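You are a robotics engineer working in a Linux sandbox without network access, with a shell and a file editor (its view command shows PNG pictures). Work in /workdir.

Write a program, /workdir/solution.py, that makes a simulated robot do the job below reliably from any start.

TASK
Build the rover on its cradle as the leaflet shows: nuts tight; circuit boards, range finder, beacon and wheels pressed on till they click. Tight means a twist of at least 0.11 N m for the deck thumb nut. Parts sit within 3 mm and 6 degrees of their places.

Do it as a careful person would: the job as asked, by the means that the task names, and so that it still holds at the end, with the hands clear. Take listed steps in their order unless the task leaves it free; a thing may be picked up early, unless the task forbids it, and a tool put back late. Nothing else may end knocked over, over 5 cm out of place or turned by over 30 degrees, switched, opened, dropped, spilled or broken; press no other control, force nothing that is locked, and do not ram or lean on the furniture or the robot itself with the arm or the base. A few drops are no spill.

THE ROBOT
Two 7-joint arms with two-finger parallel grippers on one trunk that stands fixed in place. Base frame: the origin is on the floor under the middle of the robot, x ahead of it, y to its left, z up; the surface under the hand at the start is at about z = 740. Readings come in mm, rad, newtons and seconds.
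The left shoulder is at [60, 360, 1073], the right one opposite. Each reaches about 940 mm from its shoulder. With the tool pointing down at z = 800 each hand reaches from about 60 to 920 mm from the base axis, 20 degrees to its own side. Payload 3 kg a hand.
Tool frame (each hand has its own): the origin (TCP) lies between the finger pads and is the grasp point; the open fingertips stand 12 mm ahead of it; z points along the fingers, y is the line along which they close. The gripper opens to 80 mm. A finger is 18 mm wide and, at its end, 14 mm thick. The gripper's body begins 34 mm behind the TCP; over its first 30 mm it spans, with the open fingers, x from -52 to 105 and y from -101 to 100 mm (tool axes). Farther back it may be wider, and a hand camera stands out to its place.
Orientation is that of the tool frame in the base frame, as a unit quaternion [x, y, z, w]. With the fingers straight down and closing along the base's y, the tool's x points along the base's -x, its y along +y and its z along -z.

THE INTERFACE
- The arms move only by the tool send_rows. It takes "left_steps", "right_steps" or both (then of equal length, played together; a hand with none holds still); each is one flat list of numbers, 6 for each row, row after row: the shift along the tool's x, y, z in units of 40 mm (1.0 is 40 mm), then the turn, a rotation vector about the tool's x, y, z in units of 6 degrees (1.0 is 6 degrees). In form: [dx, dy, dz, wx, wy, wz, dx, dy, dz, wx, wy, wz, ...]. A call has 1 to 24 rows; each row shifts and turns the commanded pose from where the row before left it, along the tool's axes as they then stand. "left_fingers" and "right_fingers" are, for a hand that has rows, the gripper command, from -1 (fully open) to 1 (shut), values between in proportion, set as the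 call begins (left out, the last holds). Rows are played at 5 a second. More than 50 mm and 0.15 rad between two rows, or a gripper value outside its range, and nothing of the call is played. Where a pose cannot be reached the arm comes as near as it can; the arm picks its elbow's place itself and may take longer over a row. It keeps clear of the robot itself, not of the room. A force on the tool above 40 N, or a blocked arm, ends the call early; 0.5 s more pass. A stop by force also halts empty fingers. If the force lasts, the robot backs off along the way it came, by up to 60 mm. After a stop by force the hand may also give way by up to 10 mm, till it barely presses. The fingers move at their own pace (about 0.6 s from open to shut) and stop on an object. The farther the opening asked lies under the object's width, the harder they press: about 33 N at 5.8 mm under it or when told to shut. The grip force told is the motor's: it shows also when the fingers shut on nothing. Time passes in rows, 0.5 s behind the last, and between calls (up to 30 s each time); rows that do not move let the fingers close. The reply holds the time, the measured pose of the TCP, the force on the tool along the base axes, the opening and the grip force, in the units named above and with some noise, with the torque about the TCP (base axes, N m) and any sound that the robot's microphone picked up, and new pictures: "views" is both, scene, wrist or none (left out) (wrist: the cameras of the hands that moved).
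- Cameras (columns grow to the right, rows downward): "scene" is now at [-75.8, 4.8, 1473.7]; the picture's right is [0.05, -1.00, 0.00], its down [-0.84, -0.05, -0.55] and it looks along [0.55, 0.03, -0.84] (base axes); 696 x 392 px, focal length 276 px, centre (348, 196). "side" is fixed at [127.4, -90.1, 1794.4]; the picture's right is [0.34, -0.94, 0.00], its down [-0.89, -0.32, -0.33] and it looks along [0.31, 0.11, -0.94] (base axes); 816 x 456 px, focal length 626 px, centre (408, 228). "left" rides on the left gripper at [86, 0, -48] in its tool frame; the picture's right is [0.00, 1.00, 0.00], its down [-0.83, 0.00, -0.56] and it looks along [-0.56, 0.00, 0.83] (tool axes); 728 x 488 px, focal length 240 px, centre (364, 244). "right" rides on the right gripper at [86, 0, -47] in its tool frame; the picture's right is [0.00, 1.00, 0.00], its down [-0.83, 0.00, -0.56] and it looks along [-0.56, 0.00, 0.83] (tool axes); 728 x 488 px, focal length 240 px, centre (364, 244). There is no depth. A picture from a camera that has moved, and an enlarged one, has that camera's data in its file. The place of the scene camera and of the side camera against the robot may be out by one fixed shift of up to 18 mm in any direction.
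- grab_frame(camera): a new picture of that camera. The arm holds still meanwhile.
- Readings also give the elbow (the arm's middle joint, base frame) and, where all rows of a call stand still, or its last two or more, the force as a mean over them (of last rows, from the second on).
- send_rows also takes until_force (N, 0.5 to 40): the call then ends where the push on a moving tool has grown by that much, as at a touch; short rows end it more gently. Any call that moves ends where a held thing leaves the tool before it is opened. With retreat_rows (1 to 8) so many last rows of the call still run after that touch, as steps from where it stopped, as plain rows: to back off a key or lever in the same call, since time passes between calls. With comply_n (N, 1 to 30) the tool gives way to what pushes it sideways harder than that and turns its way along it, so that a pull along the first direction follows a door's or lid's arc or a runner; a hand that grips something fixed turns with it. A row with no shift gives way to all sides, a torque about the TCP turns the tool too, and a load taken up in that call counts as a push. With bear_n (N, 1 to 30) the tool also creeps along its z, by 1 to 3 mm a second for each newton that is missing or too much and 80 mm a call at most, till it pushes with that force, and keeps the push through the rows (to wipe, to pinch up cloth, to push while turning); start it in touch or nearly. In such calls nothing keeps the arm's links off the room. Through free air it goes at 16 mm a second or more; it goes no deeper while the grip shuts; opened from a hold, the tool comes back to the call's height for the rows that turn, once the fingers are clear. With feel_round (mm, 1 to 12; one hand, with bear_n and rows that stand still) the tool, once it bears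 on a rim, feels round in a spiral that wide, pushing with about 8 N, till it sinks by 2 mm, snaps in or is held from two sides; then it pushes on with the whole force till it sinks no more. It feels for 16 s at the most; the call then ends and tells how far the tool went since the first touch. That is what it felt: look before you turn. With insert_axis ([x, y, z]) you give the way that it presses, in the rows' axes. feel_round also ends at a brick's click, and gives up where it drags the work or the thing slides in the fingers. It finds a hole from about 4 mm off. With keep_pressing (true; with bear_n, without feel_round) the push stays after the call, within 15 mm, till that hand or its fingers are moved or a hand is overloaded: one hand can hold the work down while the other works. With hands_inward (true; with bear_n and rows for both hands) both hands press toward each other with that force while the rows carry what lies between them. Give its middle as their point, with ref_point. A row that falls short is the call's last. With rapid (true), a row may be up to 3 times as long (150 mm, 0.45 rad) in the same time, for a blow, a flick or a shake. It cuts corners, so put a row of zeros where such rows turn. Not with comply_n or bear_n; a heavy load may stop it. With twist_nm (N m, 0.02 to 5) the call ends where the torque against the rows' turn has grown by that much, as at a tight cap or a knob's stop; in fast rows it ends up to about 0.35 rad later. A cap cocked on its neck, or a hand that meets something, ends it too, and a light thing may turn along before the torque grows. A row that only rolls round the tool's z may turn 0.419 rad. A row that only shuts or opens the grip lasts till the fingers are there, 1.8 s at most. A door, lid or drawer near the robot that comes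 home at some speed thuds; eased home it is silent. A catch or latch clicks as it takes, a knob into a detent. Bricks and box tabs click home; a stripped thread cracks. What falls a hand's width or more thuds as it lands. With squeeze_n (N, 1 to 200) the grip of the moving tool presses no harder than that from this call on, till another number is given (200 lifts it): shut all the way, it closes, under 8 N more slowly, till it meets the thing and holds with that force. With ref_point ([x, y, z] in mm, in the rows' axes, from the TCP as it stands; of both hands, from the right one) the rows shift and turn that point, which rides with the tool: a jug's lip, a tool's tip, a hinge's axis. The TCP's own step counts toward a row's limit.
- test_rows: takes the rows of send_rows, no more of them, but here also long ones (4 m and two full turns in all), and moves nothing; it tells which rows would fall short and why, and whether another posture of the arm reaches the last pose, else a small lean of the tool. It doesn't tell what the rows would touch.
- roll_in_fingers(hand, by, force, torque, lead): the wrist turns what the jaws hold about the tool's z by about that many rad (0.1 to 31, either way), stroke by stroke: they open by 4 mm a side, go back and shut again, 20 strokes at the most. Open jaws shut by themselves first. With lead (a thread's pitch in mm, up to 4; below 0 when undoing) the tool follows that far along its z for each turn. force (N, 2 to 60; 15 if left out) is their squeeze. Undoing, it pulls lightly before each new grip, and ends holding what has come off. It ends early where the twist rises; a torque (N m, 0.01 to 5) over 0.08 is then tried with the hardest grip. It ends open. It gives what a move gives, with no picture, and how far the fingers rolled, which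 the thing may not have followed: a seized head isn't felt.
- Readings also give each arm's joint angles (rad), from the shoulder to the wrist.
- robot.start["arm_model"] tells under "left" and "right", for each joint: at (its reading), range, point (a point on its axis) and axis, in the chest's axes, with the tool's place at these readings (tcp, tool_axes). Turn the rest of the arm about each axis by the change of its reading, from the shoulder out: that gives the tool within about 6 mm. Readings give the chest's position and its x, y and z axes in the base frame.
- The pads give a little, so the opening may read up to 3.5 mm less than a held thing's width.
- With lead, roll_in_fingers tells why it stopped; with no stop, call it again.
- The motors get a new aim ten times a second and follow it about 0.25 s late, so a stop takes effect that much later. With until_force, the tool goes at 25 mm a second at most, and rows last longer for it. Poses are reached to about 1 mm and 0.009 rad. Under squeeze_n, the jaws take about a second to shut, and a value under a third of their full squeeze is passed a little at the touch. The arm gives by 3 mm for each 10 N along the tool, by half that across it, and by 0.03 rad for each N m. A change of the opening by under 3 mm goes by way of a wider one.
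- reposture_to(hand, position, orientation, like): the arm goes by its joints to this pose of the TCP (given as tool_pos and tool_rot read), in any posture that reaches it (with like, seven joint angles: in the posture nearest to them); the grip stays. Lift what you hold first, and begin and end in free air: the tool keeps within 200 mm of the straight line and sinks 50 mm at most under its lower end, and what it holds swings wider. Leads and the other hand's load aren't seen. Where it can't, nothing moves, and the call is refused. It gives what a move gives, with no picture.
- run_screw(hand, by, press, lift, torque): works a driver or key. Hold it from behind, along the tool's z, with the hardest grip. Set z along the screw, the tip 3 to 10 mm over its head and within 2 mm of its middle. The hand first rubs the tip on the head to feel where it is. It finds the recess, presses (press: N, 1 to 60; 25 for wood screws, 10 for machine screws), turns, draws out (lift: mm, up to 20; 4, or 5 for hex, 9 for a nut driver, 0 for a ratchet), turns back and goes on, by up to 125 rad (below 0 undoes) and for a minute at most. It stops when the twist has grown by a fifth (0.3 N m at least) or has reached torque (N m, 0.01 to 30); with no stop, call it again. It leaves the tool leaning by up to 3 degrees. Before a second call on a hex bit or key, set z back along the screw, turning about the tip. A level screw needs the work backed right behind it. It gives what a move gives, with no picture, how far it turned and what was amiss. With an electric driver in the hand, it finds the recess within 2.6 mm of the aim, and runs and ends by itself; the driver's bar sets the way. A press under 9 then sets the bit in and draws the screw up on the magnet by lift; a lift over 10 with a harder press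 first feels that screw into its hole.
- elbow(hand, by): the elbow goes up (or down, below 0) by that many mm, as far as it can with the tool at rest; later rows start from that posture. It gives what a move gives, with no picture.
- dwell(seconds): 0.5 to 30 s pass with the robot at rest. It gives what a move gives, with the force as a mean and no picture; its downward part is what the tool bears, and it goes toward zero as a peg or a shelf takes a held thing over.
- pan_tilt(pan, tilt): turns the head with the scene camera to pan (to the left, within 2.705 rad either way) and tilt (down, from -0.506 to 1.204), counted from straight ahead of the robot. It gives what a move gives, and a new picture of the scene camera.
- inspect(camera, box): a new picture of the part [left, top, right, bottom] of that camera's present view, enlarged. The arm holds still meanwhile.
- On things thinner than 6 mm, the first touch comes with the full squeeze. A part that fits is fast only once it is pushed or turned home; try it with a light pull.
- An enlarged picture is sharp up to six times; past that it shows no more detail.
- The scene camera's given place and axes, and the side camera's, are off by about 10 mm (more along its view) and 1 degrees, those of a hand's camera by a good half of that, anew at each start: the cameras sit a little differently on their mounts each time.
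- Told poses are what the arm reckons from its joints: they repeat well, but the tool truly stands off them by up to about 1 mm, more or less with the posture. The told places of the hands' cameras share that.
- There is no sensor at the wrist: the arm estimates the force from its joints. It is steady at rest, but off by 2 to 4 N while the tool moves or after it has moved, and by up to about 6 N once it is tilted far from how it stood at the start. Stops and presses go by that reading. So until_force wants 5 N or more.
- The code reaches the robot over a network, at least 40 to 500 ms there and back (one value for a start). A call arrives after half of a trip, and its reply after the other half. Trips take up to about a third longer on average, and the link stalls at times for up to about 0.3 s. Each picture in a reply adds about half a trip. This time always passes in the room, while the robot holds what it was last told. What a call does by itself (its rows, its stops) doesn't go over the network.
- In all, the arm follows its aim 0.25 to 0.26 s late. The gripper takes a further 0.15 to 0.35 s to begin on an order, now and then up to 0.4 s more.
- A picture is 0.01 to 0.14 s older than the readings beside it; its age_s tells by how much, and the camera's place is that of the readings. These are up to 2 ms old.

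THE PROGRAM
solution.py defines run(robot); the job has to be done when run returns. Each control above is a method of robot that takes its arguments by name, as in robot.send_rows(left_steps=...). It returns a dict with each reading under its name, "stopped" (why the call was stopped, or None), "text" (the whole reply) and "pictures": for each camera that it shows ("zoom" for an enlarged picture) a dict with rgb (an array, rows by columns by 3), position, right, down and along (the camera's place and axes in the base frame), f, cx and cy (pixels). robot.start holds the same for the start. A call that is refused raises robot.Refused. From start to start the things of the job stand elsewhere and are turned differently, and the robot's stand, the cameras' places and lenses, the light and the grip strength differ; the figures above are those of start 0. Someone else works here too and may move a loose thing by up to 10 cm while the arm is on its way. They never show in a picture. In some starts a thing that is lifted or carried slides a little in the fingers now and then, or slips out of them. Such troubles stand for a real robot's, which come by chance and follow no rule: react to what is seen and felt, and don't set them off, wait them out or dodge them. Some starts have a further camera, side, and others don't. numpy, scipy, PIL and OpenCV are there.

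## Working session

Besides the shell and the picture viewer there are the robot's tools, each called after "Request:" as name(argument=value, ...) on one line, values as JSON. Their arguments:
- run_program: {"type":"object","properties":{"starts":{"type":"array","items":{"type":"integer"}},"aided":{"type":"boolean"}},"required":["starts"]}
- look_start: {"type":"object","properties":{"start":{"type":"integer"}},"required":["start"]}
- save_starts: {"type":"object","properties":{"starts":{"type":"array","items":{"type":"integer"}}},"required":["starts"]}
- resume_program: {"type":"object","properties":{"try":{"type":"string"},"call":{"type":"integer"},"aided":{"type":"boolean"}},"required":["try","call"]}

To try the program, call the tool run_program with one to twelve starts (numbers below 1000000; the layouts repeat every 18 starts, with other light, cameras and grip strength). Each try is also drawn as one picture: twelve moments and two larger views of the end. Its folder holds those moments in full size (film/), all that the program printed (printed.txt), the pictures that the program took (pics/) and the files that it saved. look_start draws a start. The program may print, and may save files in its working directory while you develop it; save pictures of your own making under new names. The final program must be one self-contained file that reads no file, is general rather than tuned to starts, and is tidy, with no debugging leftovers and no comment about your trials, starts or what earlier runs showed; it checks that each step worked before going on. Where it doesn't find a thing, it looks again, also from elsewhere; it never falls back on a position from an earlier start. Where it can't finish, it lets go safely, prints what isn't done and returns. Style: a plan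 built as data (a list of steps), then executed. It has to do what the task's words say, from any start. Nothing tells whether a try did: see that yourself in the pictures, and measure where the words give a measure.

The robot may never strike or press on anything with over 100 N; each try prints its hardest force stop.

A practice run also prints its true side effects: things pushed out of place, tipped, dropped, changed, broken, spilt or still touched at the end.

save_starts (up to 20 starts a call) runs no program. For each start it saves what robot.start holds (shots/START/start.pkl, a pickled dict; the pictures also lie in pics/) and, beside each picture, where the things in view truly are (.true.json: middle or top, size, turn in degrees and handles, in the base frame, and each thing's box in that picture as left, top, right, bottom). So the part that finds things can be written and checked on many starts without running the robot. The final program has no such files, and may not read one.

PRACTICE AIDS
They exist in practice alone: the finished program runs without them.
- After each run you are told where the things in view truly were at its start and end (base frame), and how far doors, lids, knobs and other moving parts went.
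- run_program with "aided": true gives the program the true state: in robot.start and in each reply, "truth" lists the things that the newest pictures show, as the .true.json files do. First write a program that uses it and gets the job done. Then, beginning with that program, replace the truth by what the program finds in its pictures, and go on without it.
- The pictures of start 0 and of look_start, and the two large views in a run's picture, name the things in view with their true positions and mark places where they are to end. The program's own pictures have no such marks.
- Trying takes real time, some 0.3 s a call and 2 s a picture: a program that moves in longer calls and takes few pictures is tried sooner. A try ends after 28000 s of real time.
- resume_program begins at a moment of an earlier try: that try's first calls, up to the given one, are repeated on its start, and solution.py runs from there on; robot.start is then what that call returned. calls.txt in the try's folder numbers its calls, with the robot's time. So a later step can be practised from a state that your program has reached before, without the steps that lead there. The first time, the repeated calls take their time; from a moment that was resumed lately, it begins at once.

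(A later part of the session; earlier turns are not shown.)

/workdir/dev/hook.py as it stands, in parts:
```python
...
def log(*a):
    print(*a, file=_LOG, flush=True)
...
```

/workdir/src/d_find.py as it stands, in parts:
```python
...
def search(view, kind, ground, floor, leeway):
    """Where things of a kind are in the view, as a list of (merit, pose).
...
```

Request:
run_program(starts=[100,101,102,103,104,105,106,107,108,109,110,111])

```text
start 100: the program ran to its end; ended at 1189 s after 478 calls; force stops 0; side effects: none; picture: runs/015_start100/film.png
truly, at the start (base frame, mm): gear motor middle [581.0, 156.0, 759.0], turned 81.0 degrees; gear motor middle [582.0, -155.0, 759.0], turned 99.0 degrees; battery pack middle [781.0, -315.0, 754.0], turned -51.0 degrees; deck spacer middle [682.0, 109.0, 759.0], turned 160.0 degrees; deck spacer middle [742.0, 66.0, 759.0], turned -107.0 degrees; deck spacer middle [515.0, 93.0, 759.0], turned 90.0 degrees; deck spacer middle [764.0, 187.0, 746.0], turned -92.0 degrees; rover deck middle [636.0, 274.0, 764.0], turned 83.0 degrees; deck thumb nut middle [483.0, 120.0, 754.0], turned 45.0 degrees; deck thumb nut middle [613.0, 110.0, 754.0], turned -165.0 degrees; deck thumb nut middle [571.0, 86.0, 754.0], turned -19.0 degrees; deck thumb nut middle [640.0, -274.0, 754.0], turned -102.0 degrees; rover controller middle [640.0, -382.0, 753.0], turned -146.0 degrees; motor shield middle [506.0, -384.0, 749.0], turned 101.0 degrees; range finder middle [437.0, -115.0, 769.0], turned -1.0 degrees; rover beacon middle [529.0, -112.0, 765.0], turned -21.0 degrees
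truly, at the end (base frame, mm): gear motor middle [658.0, 47.0, 787.0], turned 57.0 degrees; gear motor middle [658.0, -47.0, 787.0], turned 122.0 degrees; battery pack middle [591.0, 0.0, 785.0], turned -90.0 degrees; deck spacer middle [703.0, -40.0, 787.0], turned 93.0 degrees; deck spacer middle [703.0, 40.0, 787.0], turned -97.0 degrees; deck spacer middle [552.0, 41.0, 787.0], turned 86.0 degrees; deck spacer middle [551.0, -39.0, 787.0], turned 45.0 degrees; rover deck middle [627.0, 0.0, 805.0], turned -90.0 degrees; deck thumb nut middle [552.0, 41.0, 807.0], turned 9.0 degrees; deck thumb nut middle [704.0, 40.0, 807.0], turned 158.0 degrees; deck thumb nut middle [703.0, -40.0, 807.0], turned -51.0 degrees; deck thumb nut middle [638.0, -274.0, 754.0], turned -102.0 degrees; rover controller middle [546.0, -259.0, 757.0], turned -135.0 degrees; motor shield middle [506.0, -384.0, 749.0], turned 101.0 degrees; range finder middle [435.0, -116.0, 769.0], turned -1.0 degrees; rover beacon middle [527.0, -112.0, 765.0], turned -21.0 degrees
33 the part has moved; 126 tool; the commanded pose is now the measured one; 475 the part could not be brought to its place; Not done (the part could not be brought to its place): front right nut, controller, shield, beacon, range finder, left wheel, right wheel

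start 101: the program ran to its end; ended at 813 s after 296 calls; force stops 0; side effects: none; picture: runs/015_start101/film.png
truly, at the start (base frame, mm): gear motor middle [431.0, 156.0, 759.0], turned 77.0 degrees; gear motor middle [432.0, -155.0, 759.0], turned 103.0 degrees; battery pack middle [554.0, -221.0, 757.0], turned 44.0 degrees; deck spacer middle [557.0, 188.0, 759.0], turned 100.0 degrees; deck spacer middle [364.0, 191.0, 759.0], turned -87.0 degrees; deck spacer middle [299.0, -98.0, 759.0], turned 100.0 degrees; rover deck middle [490.0, 262.0, 764.0], turned -90.0 degrees; deck thumb nut middle [311.0, -129.0, 754.0], turned -70.0 degrees; deck thumb nut middle [404.0, -78.0, 754.0], turned 13.0 degrees; deck thumb nut middle [251.0, -268.0, 746.0], turned -76.0 degrees; deck thumb nut middle [605.0, -358.0, 746.0], turned -178.0 degrees; rover controller middle [447.0, -252.0, 757.0], turned 85.0 degrees; motor shield middle [472.0, -444.0, 749.0], turned 131.0 degrees; range finder middle [595.0, 37.0, 769.0], turned -89.0 degrees; rover beacon middle [321.0, 124.0, 765.0], turned 10.0 degrees; rover wheel middle [541.0, 150.0, 778.0], turned -2.0 degrees
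truly, at the end (base frame, mm): gear motor middle [508.0, 46.0, 787.0], turned 52.0 degrees; gear motor middle [506.0, -48.0, 787.0], turned 125.0 degrees; battery pack middle [439.0, 0.0, 785.0], turned -91.0 degrees; deck spacer middle [553.0, 39.0, 787.0], turned 42.0 degrees; deck spacer middle [400.0, -39.0, 787.0], turned -109.0 degrees; deck spacer middle [401.0, 41.0, 787.0], turned 110.0 degrees; deck spacer middle [551.0, -41.0, 787.0], turned 132.0 degrees; rover deck middle [476.0, 0.0, 805.0], turned -91.0 degrees; deck thumb nut middle [552.0, -41.0, 807.0], turned -80.0 degrees; deck thumb nut middle [553.0, 39.0, 807.0], turned -1.0 degrees; deck thumb nut middle [251.0, -268.0, 746.0], turned -76.0 degrees; deck thumb nut middle [605.0, -358.0, 746.0], turned -178.0 degrees; rover controller middle [444.0, -252.0, 757.0], turned 85.0 degrees; motor shield middle [472.0, -444.0, 749.0], turned 131.0 degrees; range finder middle [592.0, 37.0, 769.0], turned -89.0 degrees; rover beacon middle [318.0, 125.0, 765.0], turned 10.0 degrees
239 as refused: it found no way there; nothing moved; 241 as refused: it found no way there; nothing moved; 242 as refused: it found no way there; nothing moved; 259 as refused: it found no way there; nothing moved; 260 as refused: it found no way there; nothing moved; 261 as refused: it found no way there; nothing moved; 276 as refused: it found no way there; nothing moved; 277 as refused: it found no way there; nothing moved; 278 as refused: it found no way there; nothing moved; 293 as refused: it found no way there; nothing moved; 294 as refused: it found no way there; nothing moved; 295 as refused: it found no way there; nothing moved; Not done (reposture_to was refused: it found no way there; nothing moved): front left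 nut, front right nut, controller, shield, beacon, range finder, left wheel, right wheel

start 102: the program ran to its end; ended at 1317 s after 445 calls; force stops 0; side effects: none; picture: runs/015_start102/film.png
truly, at the start (base frame, mm): gear motor middle [482.0, 106.0, 759.0], turned 76.0 degrees; gear motor middle [482.0, -206.0, 759.0], turned 103.0 degrees; battery pack middle [622.0, -265.0, 757.0], turned -131.0 degrees; deck spacer middle [405.0, -2.0, 759.0], turned 85.0 degrees; deck spacer middle [413.0, 90.0, 759.0], turned 161.0 degrees; deck spacer middle [303.0, 205.0, 751.0], turned -122.0 degrees; deck spacer middle [640.0, 127.0, 759.0], turned -28.0 degrees; rover deck middle [540.0, 212.0, 764.0], turned -90.0 degrees; deck thumb nut middle [611.0, 36.0, 754.0], turned 60.0 degrees; deck thumb nut middle [433.0, -480.0, 746.0], turned -171.0 degrees; deck thumb nut middle [425.0, -403.0, 750.0], turned 6.0 degrees; deck thumb nut middle [329.0, -456.0, 746.0], turned 167.0 degrees; rover controller middle [372.0, -163.0, 757.0], turned -68.0 degrees; motor shield middle [636.0, -375.0, 756.0], turned 28.0 degrees; range finder middle [313.0, -40.0, 761.0], turned -124.0 degrees; rover beacon middle [423.0, -261.0, 765.0], turned 37.0 degrees
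truly, at the end (base frame, mm): gear motor middle [560.0, -4.0, 787.0], turned 90.0 degrees; gear motor middle [560.0, -98.0, 787.0], turned 90.0 degrees; battery pack middle [493.0, -50.0, 785.0], turned -90.0 degrees; deck spacer middle [606.0, -91.0, 787.0], turned 87.0 degrees; deck spacer middle [453.0, -11.0, 787.0], turned 130.0 degrees; deck spacer middle [454.0, -91.0, 787.0], turned 149.0 degrees; deck spacer middle [605.0, -11.0, 787.0], turned -44.0 degrees; rover deck middle [529.0, -51.0, 805.0], turned -90.0 degrees; deck thumb nut middle [606.0, -11.0, 807.0], turned 27.0 degrees; deck thumb nut middle [454.0, -91.0, 807.0], turned -164.0 degrees; deck thumb nut middle [606.0, -91.0, 807.0], turned 15.0 degrees; deck thumb nut middle [454.0, -11.0, 807.0], turned -177.0 degrees; rover controller middle [529.0, -51.0, 816.0], turned -90.0 degrees; motor shield middle [525.0, -51.0, 828.0], turned -90.0 degrees; range finder middle [462.0, -51.0, 823.0], turned -90.0 degrees; rover beacon middle [595.0, -51.0, 819.0], turned 53.0 degrees
174 tool; the commanded pose is now the measured one;

start 103: the program ran to its end; ended at 1743 s after 639 calls; force stops 0; side effects: none; picture: runs/015_start103/film.png
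truly, at the start (base frame, mm): gear motor middle [481.0, 156.0, 759.0], turned 73.0 degrees; gear motor middle [482.0, -155.0, 759.0], turned 106.0 degrees; battery pack middle [656.0, -286.0, 757.0], turned 22.0 degrees; deck spacer middle [447.0, 367.0, 751.0], turned -67.0 degrees; deck spacer middle [424.0, 297.0, 759.0], turned 123.0 degrees; deck spacer middle [398.0, 131.0, 759.0], turned 151.0 degrees; deck spacer middle [342.0, 156.0, 759.0], turned 123.0 degrees; rover deck middle [611.0, 299.0, 761.0], turned -87.0 degrees; deck thumb nut middle [321.0, 103.0, 748.0], turned 160.0 degrees; deck thumb nut middle [547.0, 86.0, 754.0], turned 157.0 degrees; deck thumb nut middle [332.0, -196.0, 754.0], turned -171.0 degrees; deck thumb nut middle [347.0, -266.0, 754.0], turned -90.0 degrees; rover controller middle [398.0, -432.0, 749.0], turned 18.0 degrees; motor shield middle [490.0, -348.0, 755.0], turned -23.0 degrees; range finder middle [481.0, -263.0, 769.0], turned 134.0 degrees; rover beacon middle [467.0, 240.0, 765.0], turned -167.0 degrees
truly, at the end (base frame, mm): gear motor middle [555.0, 42.0, 787.0], turned 52.0 degrees; gear motor middle [554.0, -52.0, 787.0], turned 128.0 degrees; battery pack middle [487.0, -4.0, 785.0], turned -91.0 degrees; deck spacer middle [446.0, -43.0, 787.0], turned -111.0 degrees; deck spacer middle [448.0, 36.0, 787.0], turned 89.0 degrees; deck spacer middle [600.0, 34.0, 787.0], turned 153.0 degrees; deck spacer middle [599.0, -46.0, 787.0], turned 90.0 degrees; rover deck middle [523.0, -5.0, 805.0], turned -91.0 degrees; deck thumb nut middle [448.0, 37.0, 807.0], turned 173.0 degrees; deck thumb nut middle [600.0, 34.0, 807.0], turned 129.0 degrees; deck thumb nut middle [599.0, -46.0, 807.0], turned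 -172.0 degrees; deck thumb nut middle [447.0, -43.0, 807.0], turned -109.0 degrees; rover controller middle [523.0, -5.0, 816.0], turned -91.0 degrees; motor shield middle [519.0, -5.0, 828.0], turned -91.0 degrees; range finder middle [456.0, -4.0, 823.0], turned -91.0 degrees; rover beacon middle [589.0, -6.0, 819.0], turned 148.0 degrees
372 the part does not go in; 452 the part does not go in; 493 the part does not go in; 520 the part does not sit right in the fingers; 525 the part does not sit right in the fingers; 548 the part is not where it was; 596 the part does not go in; 608 no grip is within reach; 623 no grip is within reach; 623 no grip is within reach; 623 no grip is within reach; 637 no grip is within reach; 637 no grip is within reach; 637 no grip is within reach; Not done (no grip is within reach): left wheel, right wheel

start 104: the program ran to its end; ended at 1579 s after 495 calls; force stops 0; side effects: none; picture: runs/015_start104/film.png
truly, at the start (base frame, mm): gear motor middle [631.0, 6.0, 759.0], turned 83.0 degrees; gear motor middle [632.0, -305.0, 759.0], turned 97.0 degrees; battery pack middle [723.0, -374.0, 757.0], turned -80.0 degrees; deck spacer middle [544.0, 220.0, 751.0], turned 177.0 degrees; deck spacer middle [548.0, 38.0, 759.0], turned 39.0 degrees; deck spacer middle [572.0, -44.0, 759.0], turned -74.0 degrees; deck spacer middle [464.0, -49.0, 751.0], turned 123.0 degrees; rover deck middle [690.0, 112.0, 764.0], turned -90.0 degrees; deck thumb nut middle [586.0, -262.0, 754.0], turned 162.0 degrees; deck thumb nut middle [460.0, -135.0, 746.0], turned -86.0 degrees; deck thumb nut middle [634.0, -244.0, 754.0], turned 126.0 degrees; deck thumb nut middle [811.0, -404.0, 750.0], turned 83.0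 degrees; rover controller middle [566.0, -576.0, 749.0], turned -114.0 degrees; motor shield middle [563.0, -375.0, 757.0], turned -26.0 degrees; range finder middle [487.0, 116.0, 769.0], turned -98.0 degrees; rover beacon middle [757.0, -54.0, 765.0], turned -121.0 degrees
truly, at the end (base frame, mm): gear motor middle [711.0, -103.0, 787.0], turned 91.0 degrees; gear motor middle [712.0, -197.0, 787.0], turned 90.0 degrees; battery pack middle [644.0, -150.0, 785.0], turned -89.0 degrees; deck spacer middle [604.0, -111.0, 787.0], turned 159.0 degrees; deck spacer middle [605.0, -191.0, 787.0], turned 20.0 degrees; deck spacer middle [756.0, -109.0, 787.0], turned -54.0 degrees; deck spacer middle [757.0, -189.0, 787.0], turned 89.0 degrees; rover deck middle [680.0, -150.0, 805.0], turned -89.0 degrees; deck thumb nut middle [757.0, -189.0, 807.0], turned 144.0 degrees; deck thumb nut middle [604.0, -111.0, 807.0], turned -154.0 degrees; deck thumb nut middle [756.0, -109.0, 807.0], turned 100.0 degrees; deck thumb nut middle [605.0, -191.0, 807.0], turned -170.0 degrees; rover controller middle [680.0, -150.0, 816.0], turned -89.0 degrees; motor shield middle [676.0, -150.0, 828.0], turned -89.0 degrees; range finder middle [613.0, -151.0, 823.0], turned -89.0 degrees; rover beacon middle [746.0, -149.0, 819.0], turned -166.0 degrees
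30 the part has moved; 200 the part is not where it was;

start 105: the program ran to its end; ended at 2107 s after 724 calls; force stops 0; side effects: none; picture: runs/015_start105/film.png
truly, at the start (base frame, mm): gear motor middle [532.0, 156.0, 759.0], turned 90.0 degrees; gear motor middle [532.0, -156.0, 759.0], turned 90.0 degrees; battery pack middle [497.0, -388.0, 749.0], turned -171.0 degrees; deck spacer middle [389.0, 327.0, 759.0], turned 47.0 degrees; deck spacer middle [474.0, 259.0, 759.0], turned 134.0 degrees; deck spacer middle [646.0, 77.0, 759.0], turned -180.0 degrees; deck spacer middle [689.0, 107.0, 759.0], turned 161.0 degrees; rover deck middle [590.0, 262.0, 764.0], turned -90.0 degrees; deck thumb nut middle [553.0, -79.0, 754.0], turned 11.0 degrees; deck thumb nut middle [442.0, -100.0, 754.0], turned 114.0 degrees; deck thumb nut middle [610.0, -102.0, 754.0], turned 104.0 degrees; deck thumb nut middle [611.0, -194.0, 754.0], turned 95.0 degrees; rover controller middle [386.0, -226.0, 757.0], turned 10.0 degrees; motor shield middle [569.0, -261.0, 757.0], turned -131.0 degrees; range finder middle [358.0, -12.0, 749.0], turned -124.0 degrees; rover beacon middle [499.0, -206.0, 765.0], turned 52.0 degrees
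truly, at the end (base frame, mm): gear motor middle [662.0, 56.0, 787.0], turned 56.0 degrees; gear motor middle [657.0, -37.0, 787.0], turned 119.0 degrees; battery pack middle [592.0, 13.0, 785.0], turned -92.0 degrees; deck spacer middle [552.0, -26.0, 787.0], turned 80.0 degrees; deck spacer middle [555.0, 54.0, 787.0], turned 110.0 degrees; deck spacer middle [707.0, 47.0, 787.0], turned 107.0 degrees; deck spacer middle [703.0, -32.0, 787.0], turned 178.0 degrees; rover deck middle [629.0, 11.0, 805.0], turned -92.0 degrees; deck thumb nut middle [703.0, -32.0, 807.0], turned -18.0 degrees; deck thumb nut middle [555.0, 54.0, 807.0], turned -40.0 degrees; deck thumb nut middle [707.0, 48.0, 807.0], turned 86.0 degrees; deck thumb nut middle [508.0, 43.0, 754.0], turned -91.0 degrees; rover controller middle [428.0, -210.0, 757.0], turned 8.0 degrees; motor shield middle [610.0, -250.0, 757.0], turned -133.0 degrees; range finder middle [358.0, -12.0, 749.0], turned -124.0 degrees; rover beacon middle [542.0, -193.0, 765.0], turned 50.0 degrees
50 the part has moved; 291 the part does not go in; 294 the part is not where it was; 314 the part is not where it was; 382 the part does not go in; 385 the part is not where it was; 442 the part is not to be found; 498 the part is not to be found; 540 the part is not to be found; 582 the part is not to be found; 638 the part is not to be found; 680 the part is not to be found; 722 the part is not to be found; Not done (the part is not to be found): front left nut, front right nut, controller, shield, beacon, range finder, left wheel, right wheel

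start 106: the program ran to its end; ended at 316 s after 204 calls; force stops 0; side effects: none; picture: runs/015_start106/film.png
truly, at the start (base frame, mm): gear motor middle [531.0, 106.0, 759.0], turned 90.0 degrees; gear motor middle [532.0, -205.0, 759.0], turned 91.0 degrees; battery pack middle [559.0, -278.0, 757.0], turned 143.0 degrees; deck spacer middle [349.0, 205.0, 751.0], turned -130.0 degrees; deck spacer middle [386.0, -101.0, 759.0], turned -72.0 degrees; deck spacer middle [713.0, 32.0, 746.0], turned -103.0 degrees; deck spacer middle [550.0, 66.0, 759.0], turned -58.0 degrees; rover deck middle [590.0, 212.0, 764.0], turned -90.0 degrees; deck thumb nut middle [372.0, 1.0, 748.0], turned -153.0 degrees; deck thumb nut middle [642.0, -403.0, 750.0], turned -113.0 degrees; deck thumb nut middle [457.0, -32.0, 754.0], turned -70.0 degrees; deck thumb nut middle [390.0, -181.0, 754.0], turned -67.0 degrees; rover controller middle [412.0, -251.0, 757.0], turned 141.0 degrees; motor shield middle [466.0, -503.0, 749.0], turned -112.0 degrees; range finder middle [636.0, -142.0, 769.0], turned 81.0 degrees; rover beacon middle [450.0, 57.0, 765.0], turned 0.0 degrees
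truly, at the end (base frame, mm): gear motor middle [611.0, -3.0, 787.0], turned 69.0 degrees; gear motor middle [610.0, -97.0, 787.0], turned 113.0 degrees; battery pack middle [543.0, -50.0, 785.0], turned -90.0 degrees; deck spacer middle [505.0, -10.0, 787.0], turned -163.0 degrees; deck spacer middle [656.0, -90.0, 787.0], turned -91.0 degrees; deck spacer middle [716.0, 51.0, 746.0], turned -107.0 degrees; deck spacer middle [656.0, -10.0, 787.0], turned -45.0 degrees; rover deck middle [590.0, 212.0, 764.0], turned -90.0 degrees; deck thumb nut middle [372.0, 1.0, 748.0], turned -153.0 degrees; deck thumb nut middle [642.0, -403.0, 750.0], turned -113.0 degrees; deck thumb nut middle [457.0, -32.0, 754.0], turned -70.0 degrees; deck thumb nut middle [390.0, -181.0, 754.0], turned -67.0 degrees; rover controller middle [412.0, -251.0, 757.0], turned 141.0 degrees; motor shield middle [466.0, -503.0, 749.0], turned -112.0 degrees; range finder middle [636.0, -142.0, 769.0], turned 81.0 degrees; rover beacon middle [450.0, 57.0, 765.0], turned 0.0 degrees
96 the grip missed; 99 no grip is within reach; 157 no grip is within reach; 158 no grip is within reach; 158 no grip is within reach; 174 no grip is within reach; 174 no grip is within reach; 174 no grip is within reach; 188 no grip is within reach; 188 no grip is within reach; 188 no grip is within reach; 202 no grip is within reach; 202 no grip is within reach; 202 no grip is within reach; Not done (no grip is within reach): front right spacer, deck, rear left nut, rear right nut, front left nut, front right nut, controller, shield, beacon, range finder, left wheel, right wheel

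start 107: the program ran to its end; ended at 1265 s after 402 calls; force stops 0; side effects: none; picture: runs/015_start107/film.png
truly, at the start (base frame, mm): gear motor middle [581.0, 6.0, 759.0], turned 87.0 degrees; gear motor middle [582.0, -305.0, 759.0], turned 93.0 degrees; battery pack middle [611.0, -383.0, 757.0], turned 8.0 degrees; deck spacer middle [555.0, -59.0, 759.0], turned 138.0 degrees; deck spacer middle [474.0, 13.0, 759.0], turned 92.0 degrees; deck spacer middle [404.0, -173.0, 751.0], turned 93.0 degrees; deck spacer middle [417.0, 164.0, 751.0], turned -23.0 degrees; rover deck middle [640.0, 112.0, 764.0], turned -90.0 degrees; deck thumb nut middle [605.0, -246.0, 754.0], turned 131.0 degrees; deck thumb nut middle [502.0, -439.0, 754.0], turned -2.0 degrees; deck thumb nut middle [679.0, -244.0, 754.0], turned 101.0 degrees; deck thumb nut middle [488.0, -519.0, 746.0], turned -57.0 degrees; rover controller middle [647.0, -541.0, 749.0], turned 0.0 degrees; motor shield middle [424.0, -273.0, 753.0], turned 178.0 degrees; range finder middle [464.0, 189.0, 769.0], turned 64.0 degrees; rover beacon middle [652.0, -42.0, 765.0], turned 130.0 degrees
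truly, at the end (base frame, mm): gear motor middle [660.0, -104.0, 787.0], turned 90.0 degrees; gear motor middle [659.0, -197.0, 787.0], turned 89.0 degrees; battery pack middle [592.0, -151.0, 785.0], turned -90.0 degrees; deck spacer middle [705.0, -110.0, 787.0], turned 178.0 degrees; deck spacer middle [553.0, -110.0, 787.0], turned 82.0 degrees; deck spacer middle [705.0, -191.0, 787.0], turned 87.0 degrees; deck spacer middle [553.0, -190.0, 787.0], turned -57.0 degrees; rover deck middle [630.0, -151.0, 805.0], turned -90.0 degrees; deck thumb nut middle [705.0, -191.0, 807.0], turned 103.0 degrees; deck thumb nut middle [553.0, -111.0, 807.0], turned -7.0 degrees; deck thumb nut middle [705.0, -111.0, 807.0], turned 73.0 degrees; deck thumb nut middle [553.0, -191.0, 807.0], turned -51.0 degrees; rover controller middle [630.0, -151.0, 816.0], turned -90.0 degrees; motor shield middle [626.0, -151.0, 828.0], turned -90.0 degrees; range finder middle [562.0, -151.0, 823.0], turned -90.0 degrees; rover beacon middle [696.0, -151.0, 819.0], turned -175.0 degrees
69 the part has moved;

start 108: the program ran to its end; ended at 1324 s after 474 calls; force stops 0; side effects: none; picture: runs/015_start108/film.png
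truly, at the start (base frame, mm): gear motor middle [431.0, 156.0, 759.0], turned 87.0 degrees; gear motor middle [432.0, -155.0, 759.0], turned 93.0 degrees; battery pack middle [477.0, -234.0, 757.0], turned 169.0 degrees; deck spacer middle [319.0, 352.0, 746.0], turned -175.0 degrees; deck spacer middle [380.0, 305.0, 759.0], turned -37.0 degrees; deck spacer middle [322.0, 301.0, 759.0], turned -17.0 degrees; deck spacer middle [598.0, 347.0, 751.0], turned -179.0 degrees; rover deck middle [490.0, 262.0, 764.0], turned -90.0 degrees; deck thumb nut middle [492.0, -102.0, 754.0], turned 12.0 degrees; deck thumb nut middle [253.0, -28.0, 746.0], turned -141.0 degrees; deck thumb nut middle [576.0, -353.0, 750.0], turned -9.0 degrees; deck thumb nut middle [351.0, -89.0, 754.0], turned -149.0 degrees; rover controller middle [433.0, -436.0, 749.0], turned 55.0 degrees; motor shield middle [287.0, -134.0, 753.0], turned 159.0 degrees; range finder middle [272.0, 366.0, 761.0], turned -135.0 degrees; rover beacon middle [395.0, 97.0, 765.0], turned -116.0 degrees
truly, at the end (base frame, mm): gear motor middle [509.0, 45.0, 787.0], turned 49.0 degrees; gear motor middle [509.0, -49.0, 787.0], turned 132.0 degrees; battery pack middle [441.0, -2.0, 785.0], turned -90.0 degrees; deck spacer middle [403.0, -42.0, 787.0], turned 91.0 degrees; deck spacer middle [555.0, -42.0, 787.0], turned -54.0 degrees; deck spacer middle [403.0, 39.0, 787.0], turned -41.0 degrees; deck spacer middle [554.0, 38.0, 787.0], turned 137.0 degrees; rover deck middle [479.0, -2.0, 805.0], turned -90.0 degrees; deck thumb nut middle [555.0, 38.0, 807.0], turned -20.0 degrees; deck thumb nut middle [403.0, 38.0, 807.0], turned -142.0 degrees; deck thumb nut middle [402.0, -42.0, 807.0],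 turned -156.0 degrees; deck thumb nut middle [554.0, -42.0, 807.0], turned -169.0 degrees; rover controller middle [479.0, -2.0, 816.0], turned -90.0 degrees; motor shield middle [475.0, -2.0, 828.0], turned -90.0 degrees; range finder middle [272.0, 366.0, 761.0], turned -135.0 degrees; rover beacon middle [545.0, -2.0, 819.0], turned -115.0 degrees
34 tool; the commanded pose is now the measured one; 355 tool; the commanded pose is now the measured one; 418 as refused: it found no way there; nothing moved; 419 as refused: it found no way there; nothing moved; 420 as refused: it found no way there; nothing moved; 436 as refused: it found no way there; nothing moved; 437 as refused: it found no way there; nothing moved; 438 as refused: it found no way there; nothing moved; 453 as refused: it found no way there; nothing moved; 454 as refused: it found no way there; nothing moved; 455 as refused: it found no way there; nothing moved; 470 as refused: it found no way there; nothing moved; 471 as refused: it found no way there; nothing moved; 472 as refused: it found no way there; nothing moved; Not done (reposture_to was refused: it found no way there; nothing moved): range finder, left wheel, right wheel

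start 109: the program ran to its end; ended at 1440 s after 491 calls; force stops 1, the hardest at 51 N; side effects: none; picture: runs/015_start109/film.png
truly, at the start (base frame, mm): gear motor middle [631.0, 106.0, 759.0], turned 88.0 degrees; gear motor middle [632.0, -205.0, 759.0], turned 92.0 degrees; battery pack middle [677.0, -257.0, 757.0], turned 5.0 degrees; deck spacer middle [488.0, 329.0, 751.0], turned 58.0 degrees; deck spacer middle [544.0, 101.0, 759.0], turned 86.0 degrees; deck spacer middle [812.0, 8.0, 751.0], turned -31.0 degrees; deck spacer middle [463.0, -101.0, 751.0], turned 118.0 degrees; rover deck middle [690.0, 212.0, 764.0], turned -90.0 degrees; deck thumb nut middle [633.0, -428.0, 746.0], turned -167.0 degrees; deck thumb nut middle [747.0, -260.0, 754.0], turned -85.0 degrees; deck thumb nut middle [482.0, -210.0, 754.0], turned 129.0 degrees; deck thumb nut middle [483.0, -285.0, 754.0], turned -24.0 degrees; rover controller middle [552.0, -465.0, 749.0], turned -81.0 degrees; motor shield middle [533.0, -95.0, 759.0], turned 179.0 degrees; range finder middle [586.0, 43.0, 769.0], turned 95.0 degrees; rover beacon middle [553.0, 210.0, 765.0], turned 86.0 degrees
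truly, at the end (base frame, mm): gear motor middle [709.0, -6.0, 787.0], turned 90.0 degrees; gear motor middle [708.0, -100.0, 790.0], turned -91.0 degrees; battery pack middle [642.0, -52.0, 787.0], turned -91.0 degrees; deck spacer middle [602.0, -92.0, 790.0], turned 20.0 degrees; deck spacer middle [754.0, -94.0, 790.0], turned 88.0 degrees; deck spacer middle [755.0, -14.0, 788.0], turned -13.0 degrees; deck spacer middle [602.0, -12.0, 788.0], turned 88.0 degrees; rover deck middle [679.0, -52.0, 807.0], turned -91.0 degrees; deck thumb nut middle [602.0, -91.0, 810.0], turned -176.0 degrees; deck thumb nut middle [755.0, -13.0, 808.0], turned -95.0 degrees; deck thumb nut middle [754.0, -93.0, 810.0], turned 101.0 degrees; deck thumb nut middle [603.0, -11.0, 808.0], turned -38.0 degrees; rover controller middle [679.0, -52.0, 818.0], turned -91.0 degrees; motor shield middle [675.0, -52.0, 830.0], turned -91.0 degrees; range finder middle [611.0, -51.0, 824.0], turned -91.0 degrees; rover beacon middle [745.0, -53.0, 821.0], turned 67.0 degrees
383 the part is not home; 388 the part is not where it was; 418 top); the commanded pose is now the measured one; 446 the part is not where it was; 461 no grip is within reach; 461 no grip is within reach; 475 no grip is within reach; 475 no grip is within reach; 475 no grip is within reach; 489 no grip is within reach; 489 no grip is within reach; 489 no grip is within reach; Not done (no grip is within reach): left wheel, right wheel

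start 110: the program ran to its end; ended at 1237 s after 363 calls; force stops 0; side effects: none; picture: runs/015_start110/film.png
truly, at the start (base frame, mm): gear motor middle [581.0, 6.0, 759.0], turned 78.0 degrees; gear motor middle [582.0, -305.0, 759.0], turned 102.0 degrees; battery pack middle [757.0, -468.0, 756.0], turned 146.0 degrees; deck spacer middle [684.0, 236.0, 751.0], turned -134.0 degrees; deck spacer middle [407.0, -180.0, 751.0], turned -4.0 degrees; deck spacer middle [552.0, -260.0, 759.0], turned -118.0 degrees; deck spacer middle [400.0, -2.0, 751.0], turned -156.0 degrees; rover deck middle [640.0, 112.0, 764.0], turned -90.0 degrees; deck thumb nut middle [535.0, -398.0, 754.0], turned 115.0 degrees; deck thumb nut middle [403.0, -97.0, 746.0], turned -98.0 degrees; deck thumb nut middle [432.0, -426.0, 754.0], turned -174.0 degrees; deck thumb nut middle [589.0, -401.0, 754.0], turned 166.0 degrees; rover controller middle [488.0, -561.0, 749.0], turned -139.0 degrees; motor shield middle [649.0, -505.0, 753.0], turned 79.0 degrees; range finder middle [505.0, 87.0, 757.0], turned -146.0 degrees; rover beacon middle [432.0, -244.0, 765.0], turned 0.0 degrees
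truly, at the end (base frame, mm): gear motor middle [661.0, -103.0, 787.0], turned 55.0 degrees; gear motor middle [660.0, -197.0, 787.0], turned 125.0 degrees; battery pack middle [594.0, -150.0, 785.0], turned -90.0 degrees; deck spacer middle [554.0, -189.0, 787.0], turned -167.0 degrees; deck spacer middle [706.0, -190.0, 787.0], turned -19.0 degrees; deck spacer middle [706.0, -110.0, 787.0], turned -74.0 degrees; deck spacer middle [555.0, -109.0, 787.0], turned 149.0 degrees; rover deck middle [631.0, -150.0, 805.0], turned -90.0 degrees; deck thumb nut middle [706.0, -190.0, 807.0], turned 103.0 degrees; deck thumb nut middle [707.0, -110.0, 807.0], turned -154.0 degrees; deck thumb nut middle [765.0, -154.0, 746.0], turned -110.0 degrees; deck thumb nut middle [699.0, -248.0, 754.0], turned -165.0 degrees; rover controller middle [488.0, -561.0, 749.0], turned -139.0 degrees; motor shield middle [649.0, -505.0, 753.0], turned 79.0 degrees; range finder middle [505.0, 87.0, 757.0], turned -146.0 degrees; rover beacon middle [433.0, -244.0, 765.0], turned 0.0 degrees
238 the part does not sit right in the fingers; 241 the part is not where it was; 285 the part does not sit right in the fingers; 329 the part does not sit right in the fingers; 332 no grip is within reach; 332 no grip is within reach; 347 no grip is within reach; 347 no grip is within reach; 347 no grip is within reach; 361 no grip is within reach; 361 no grip is within reach; 361 no grip is within reach; Not done (no grip is within reach): rear right nut, front left nut, front right nut, controller, shield, beacon, range finder, left wheel, right wheel

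start 111: the program ran to its end; ended at 621 s after 301 calls; force stops 0; side effects: none; picture: runs/015_start111/film.png
truly, at the start (base frame, mm): gear motor middle [631.0, 156.0, 759.0], turned 84.0 degrees; gear motor middle [632.0, -155.0, 759.0], turned 97.0 degrees; battery pack middle [717.0, -383.0, 749.0], turned 11.0 degrees; deck spacer middle [458.0, 175.0, 751.0], turned 82.0 degrees; deck spacer middle [497.0, 297.0, 759.0], turned 10.0 degrees; deck spacer middle [602.0, 352.0, 746.0], turned 2.0 degrees; deck spacer middle [482.0, -9.0, 759.0], turned 50.0 degrees; rover deck middle [752.0, 305.0, 763.0], turned 103.0 degrees; deck thumb nut middle [623.0, -385.0, 746.0], turned 156.0 degrees; deck thumb nut middle [462.0, -242.0, 746.0], turned -20.0 degrees; deck thumb nut middle [835.0, -287.0, 746.0], turned -155.0 degrees; deck thumb nut middle [626.0, -200.0, 754.0], turned -59.0 degrees; rover controller middle [743.0, -222.0, 757.0], turned -21.0 degrees; motor shield middle [474.0, -297.0, 755.0], turned -84.0 degrees; range finder middle [531.0, -68.0, 769.0], turned 163.0 degrees; rover beacon middle [499.0, -168.0, 765.0], turned 28.0 degrees
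truly, at the end (base frame, mm): gear motor middle [710.0, 47.0, 787.0], turned 64.0 degrees; gear motor middle [710.0, -46.0, 787.0], turned 119.0 degrees; battery pack middle [643.0, 0.0, 785.0], turned -90.0 degrees; deck spacer middle [756.0, -39.0, 787.0], turned 44.0 degrees; deck spacer middle [603.0, 40.0, 787.0], turned -17.0 degrees; deck spacer middle [602.0, 352.0, 746.0], turned 2.0 degrees; deck spacer middle [756.0, 41.0, 787.0], turned 74.0 degrees; rover deck middle [752.0, 305.0, 763.0], turned 103.0 degrees; deck thumb nut middle [623.0, -385.0, 746.0], turned 156.0 degrees; deck thumb nut middle [462.0, -242.0, 746.0], turned -20.0 degrees; deck thumb nut middle [835.0, -287.0, 746.0], turned -155.0 degrees; deck thumb nut middle [626.0, -200.0, 754.0], turned -59.0 degrees; rover controller middle [743.0, -222.0, 757.0], turned -21.0 degrees; motor shield middle [474.0, -297.0, 755.0], turned -84.0 degrees; range finder middle [532.0, -68.0, 769.0], turned 163.0 degrees; rover beacon middle [499.0, -168.0, 765.0], turned 28.0 degrees
163 the part does not stay put; 171 the part does not stay put; 179 the part does not stay put; 204 the part does not stay put; 212 the part does not stay put; 220 the part does not stay put; 244 the part does not stay put; 252 the part does not stay put; 260 the part does not stay put; 284 the part does not stay put; 292 the part does not stay put; 300 the part does not stay put; Not done (the part does not stay put): front right spacer, deck, rear left nut, rear right nut, front left nut, front right nut, controller, shield, beacon, range finder, left wheel, right wheel
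```

```bash
cd /workdir; awk '{if($2>m)m=$2; if($4>p)p=$4} END{print "max mem",m,"procs",p}' /tmp/mem.log; for r in runs/015_*; do echo $r $(tail -1 $r/log.txt); done
```

```text
max mem 2795 procs 
runs/015_start100 === end real 2709s cpu 93s
runs/015_start101 === end real 1956s cpu 89s
runs/015_start102 === end real 3333s cpu 86s
runs/015_start103 === end real 4319s cpu 192s
runs/015_start104 === end real 3525s cpu 106s
runs/015_start105 === end real 4773s cpu 462s
runs/015_start106 === end real 630s cpu 94s
runs/015_start107 === end real 3298s cpu 82s
runs/015_start108 === end real 3338s cpu 115s
runs/015_start109 === end real 3577s cpu 179s
runs/015_start110 === end real 2998s cpu 117s
runs/015_start111 === end real 1088s cpu 130s
```

View /workdir/runs/015_start107/film.png

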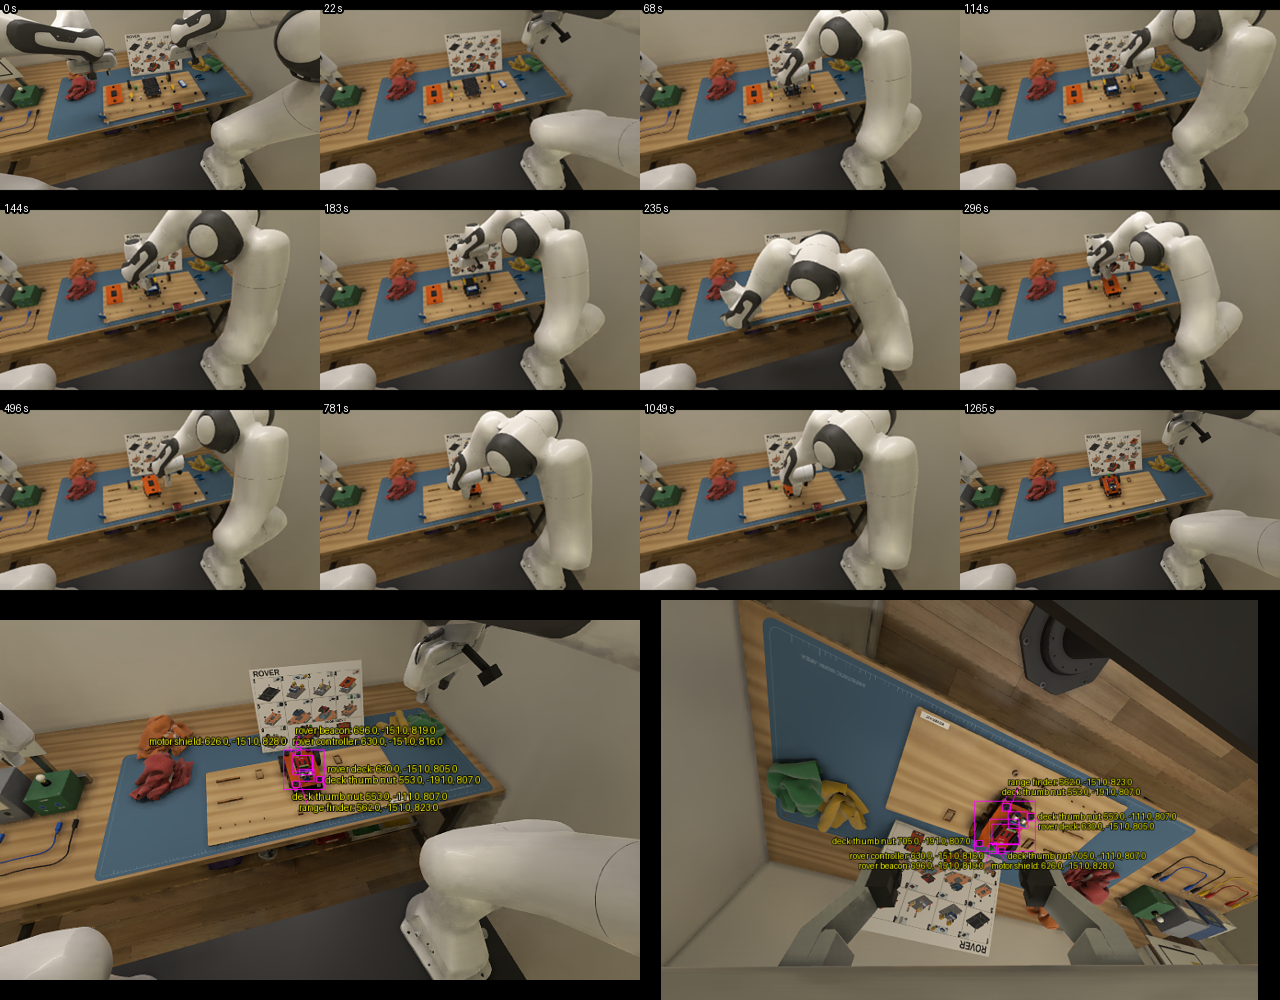

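```bash
cd /workdir; awk 'NR%10==1' /tmp/mem.log | head -20 | tr '\n' ';'; echo; for r in runs/015_*; do echo $r $(stat -c %y $r/state_2*.pkl | sort | head -1 | cut -c12-16) $(stat -c %y $r/log.txt | cut -c12-16); done; grep -h "roll_i" runs/015_start107/log.txt | sed 's/{[^}]*}//; s/KEY.*//; s/  */ /g' | cut -c1-200
```

```text
21:12:05 366 3618 0 0.08;21:22:05 2556 1428 0 0.87;21:32:06 2795 1189 0 0.29;21:42:06 2158 1826 0 0.16;21:52:06 2011 1972 0 0.54;22:02:06 2199 1785 0 0.41;22:12:07 1759 2225 0 0.62;22:22:07 1995 1989 0 0.77;22:32:07 2248 1736 0 0.24;22:42:08 311 3673 0 0.01;22:52:08 303 3680 0 0.00;23:02:08 302 3682 0 0.01;23:12:09 381 3603 0 0.04;23:22:09 305 3679 0 0.00;23:32:10 304 3680 0 0.02;
runs/015_start100 21:16 21:59
runs/015_start101 21:15 21:46
runs/015_start102 21:15 22:09
runs/015_start103 21:16 22:26
runs/015_start104 21:16 22:13
runs/015_start105 21:16 22:34
runs/015_start106 21:15 21:24
runs/015_start107 21:15 22:08
runs/015_start108 21:15 22:09
runs/015_start109 21:15 22:13
runs/015_start110 21:16 22:04
runs/015_start111 21:15 21:32
#206 375s roll_i r -> [705.6, -111.7, 816.5] F[1.1, 0.0, 0.4] T[-0.25, 0.14, 0.1] w29.9 g0.1 fingers rolled: 19.373 strokes: 7 
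#207 437s roll_i r -> [705.8, -111.2, 814.9] F[0.6, 0.3, -0.7] T[-0.2, 0.06, 0.25] w30.9 g0.1 fingers rolled: 15.533 strokes: 6 
#208 470s roll_i r -> [705.7, -110.7, 814.4] F[1.6, -1.0, -0.5] T[-0.01, 0.07, 0.13] w30.9 g0.0 fingers rolled: 3.211 strokes: 4 STOP<the twist at the wrist rose to the torque asked for> 
#209 483s roll_i r -> [705.7, -111.0, 814.4] F[0.5, -0.4, -0.4] T[-0.18, 0.01, 0.05] w30.9 g0.0 fingers rolled: 0.035 strokes: 2 STOP<the twist at the wrist rose to the torque asked for> 
#229 581s roll_i r -> [704.3, -191.9, 823.5] F[1.2, -1.0, -0.4] T[-0.17, 0.15, 0.08] w30.7 g0.0 fingers rolled: 19.199 strokes: 7 
#230 643s roll_i r -> [704.0, -192.0, 821.7] F[1.2, -1.6, 1.1] T[0.02, 0.14, 0.0] w29.6 g0.0 fingers rolled: 15.708 strokes: 6 
#231 677s roll_i r -> [703.8, -192.0, 821.3] F[2.2, -1.6, -1.4] T[0.02, 0.28, -0.01] w29.6 g0.2 fingers rolled: 3.211 strokes: 4 STOP<the twist at the wrist rose to the torque asked for> 
#232 689s roll_i r -> [703.7, -192.1, 821.2] F[1.3, -2.1, -0.4] T[-0.07, 0.15, 0.05] w29.6 g0.1 fingers rolled: 0.035 strokes: 2 STOP<the twist at the wrist rose to the torque asked for> 
#252 781s roll_i r -> [552.7, -110.3, 817.7] F[1.6, -1.0, 0.5] T[-0.13, 0.14, 0.12] w30.9 g0.1 fingers rolled: 18.326 strokes: 7 
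#253 843s roll_i r -> [552.9, -110.9, 814.8] F[1.7, -0.3, 0.1] T[-0.1, 0.03, 0.02] w30.9 g0.0 fingers rolled: 15.708 strokes: 6 
#254 878s roll_i r -> [553.1, -111.1, 814.5] F[1.4, -1.1, -0.1] T[-0.14, 0.1, 0.08] w30.9 g0.1 fingers rolled: 4.102 strokes: 4 STOP<the twist at the wrist rose to the torque asked for> 
#255 895s roll_i r -> [553.5, -110.8, 814.2] F[1.8, -1.0, 0.4] T[-0.18, 0.17, 0.17] w29.9 g0.1 fingers rolled: 1.588 strokes: 3 STOP<the twist at the wrist rose to the torque asked for> 
#275 985s roll_i r -> [551.9, -191.6, 819.7] F[1.6, 0.4, 0.8] T[-0.24, 0.15, 0.33] w29.9 g0.1 fingers rolled: 17.104 strokes: 6 
#276 1049s roll_i r -> [552.2, -191.5, 818.3] F[0.9, -1.2, -0.3] T[-0.3, 0.07, 0.24] w30.9 g0.1 fingers rolled: 15.533 strokes: 6 
#277 1084s roll_i r -> [552.3, -191.3, 817.9] F[2.1, -0.2, -1.7] T[-0.29, 0.09, -0.03] w30.9 g0.1 fingers rolled: 5.445 strokes: 4 STOP<the twist at the wrist rose to the torque asked for> 
#278 1096s roll_i r -> [552.1, -191.2, 817.9] F[3.5, -1.0, -0.9] T[-0.04, 0.27, 0.27] w30.9 g0.0 fingers rolled: 0.035 strokes: 2 STOP<the twist at the wrist rose to the torque asked for> 
```

```bash
cd /workdir; cat > dev/nuts.py <<'E'
import sys,re,glob
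for r in sorted(glob.glob(f'/workdir/runs/{sys.argv[1]}*')):
    out=[];cur=None
    for l in open(r+'/log.txt'):
        if l.startswith('==='):
            if cur: out.append(' '.join(cur))
            cur=[] if 'nut' in l else None
        elif cur is not None:
            if 'roll_i' in l: cur.append(re.search(r'rolled: ([-\d.]+)',l).group(1)[:4]+('!' if 'twist' in l else '?' if 'STOP' in l else ''))
            elif 'SEATED' in l: cur.append('z'+re.findall(r'[-\d.]+',l.split(']')[0])[-1])
            elif 'TROUBLE' in l: cur.append('T')
    print(r[-3:],' | '.join(out))
E
python3 dev/nuts.py 015
```

```text
100 17.9 18.8 1.11! 0.03! z-0.16 | 18.5 18.8 0.83! 0.03! z0.07 | 18.3 18.8 0.83! 0.03! z0.15 | T
101 18.8 15.7 3.64! 0.38! z-0.23 | 17.8 15.7 4.25! 0.01! z0.5 | T T T T T T T T T T T T
102 17.9 18.8 3.89! 0.03! z-0.25 | 19.1 18.8 0.22! 0.03! z0.69 | 18.1 18.8 1.11! 0.01! z0.47 | 18.1 18.8 2.98! 0.01! z0.41
103 18.5 15.7 3.64! 4.57! z0.14 | 19.5 15.7 3.21! 0.87! z-0.12 | 19.8 15.7 2.35! 1.41! z0.05 | 19.7 15.7 2.35! 1.06! z-0.15
104 19.0 15.5 3.91! 0.03! z-0.45 | 18.3 15.7 4.10! 0.03! z-0.2 | 20.2 15.7 1.95! 0.03! z0.41 | 20.0 15.7 2.35! 0.03! z0.14
105 19.0 15.7 3.64! 0.52! z0.47 | 19.0 15.7 3.96! 0.38! z0.3 | 18.8 15.7 5.39! 2.79? 0.0? 0.0? 0.0? 0.0? 0.0? 0.0? 0.0? 0.0? 0.0? 0.0? 0.0? 0.0? 0.0? 0.0? T T T 3.66? 0.0? 0.0? 0.0? 0.0? 0.0? 0.0? 0.0? 0.0? 0.0? 0.0? 0.0? 0.0? 0.0? 0.0? 0.0? 0.0? 0.0? T T T T T T T T T
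106 
107 19.3 15.5 3.21! 0.03! z0.15 | 19.1 15.7 3.21! 0.03! z-0.28 | 18.3 15.7 4.10! 1.58! z-0.21 | 17.1 15.5 5.44! 0.03! z-0.27
108 19.1 15.7 3.03! 0.03! z-0.29 | 17.8 15.5 4.55! 0.03! z-0.55 | 18.1 15.7 4.10! 0.03! z0.47 | 19.5 15.7 2.37! 0.03! z-0.07
109 16.2 15.7 6.35! 0.03! z0.35 | 20.2 15.7 1.86! 0.03! z-0.33 | 16.9 15.7 5.27! 0.03! z-0.53 | 18.1 15.7 3.92! 0.01! z0.36
110 19.8 15.7 2.25! 0.03! z-0.06 | 17.2 15.7 15.7 15.7 15.7 15.7 T T 14.3? 0.0? 0.0? 0.0? 0.0? 0.0? T 4.18? 0.0? 0.0? 0.0? 0.0? 0.0? T T T T T T T T T
111 
```

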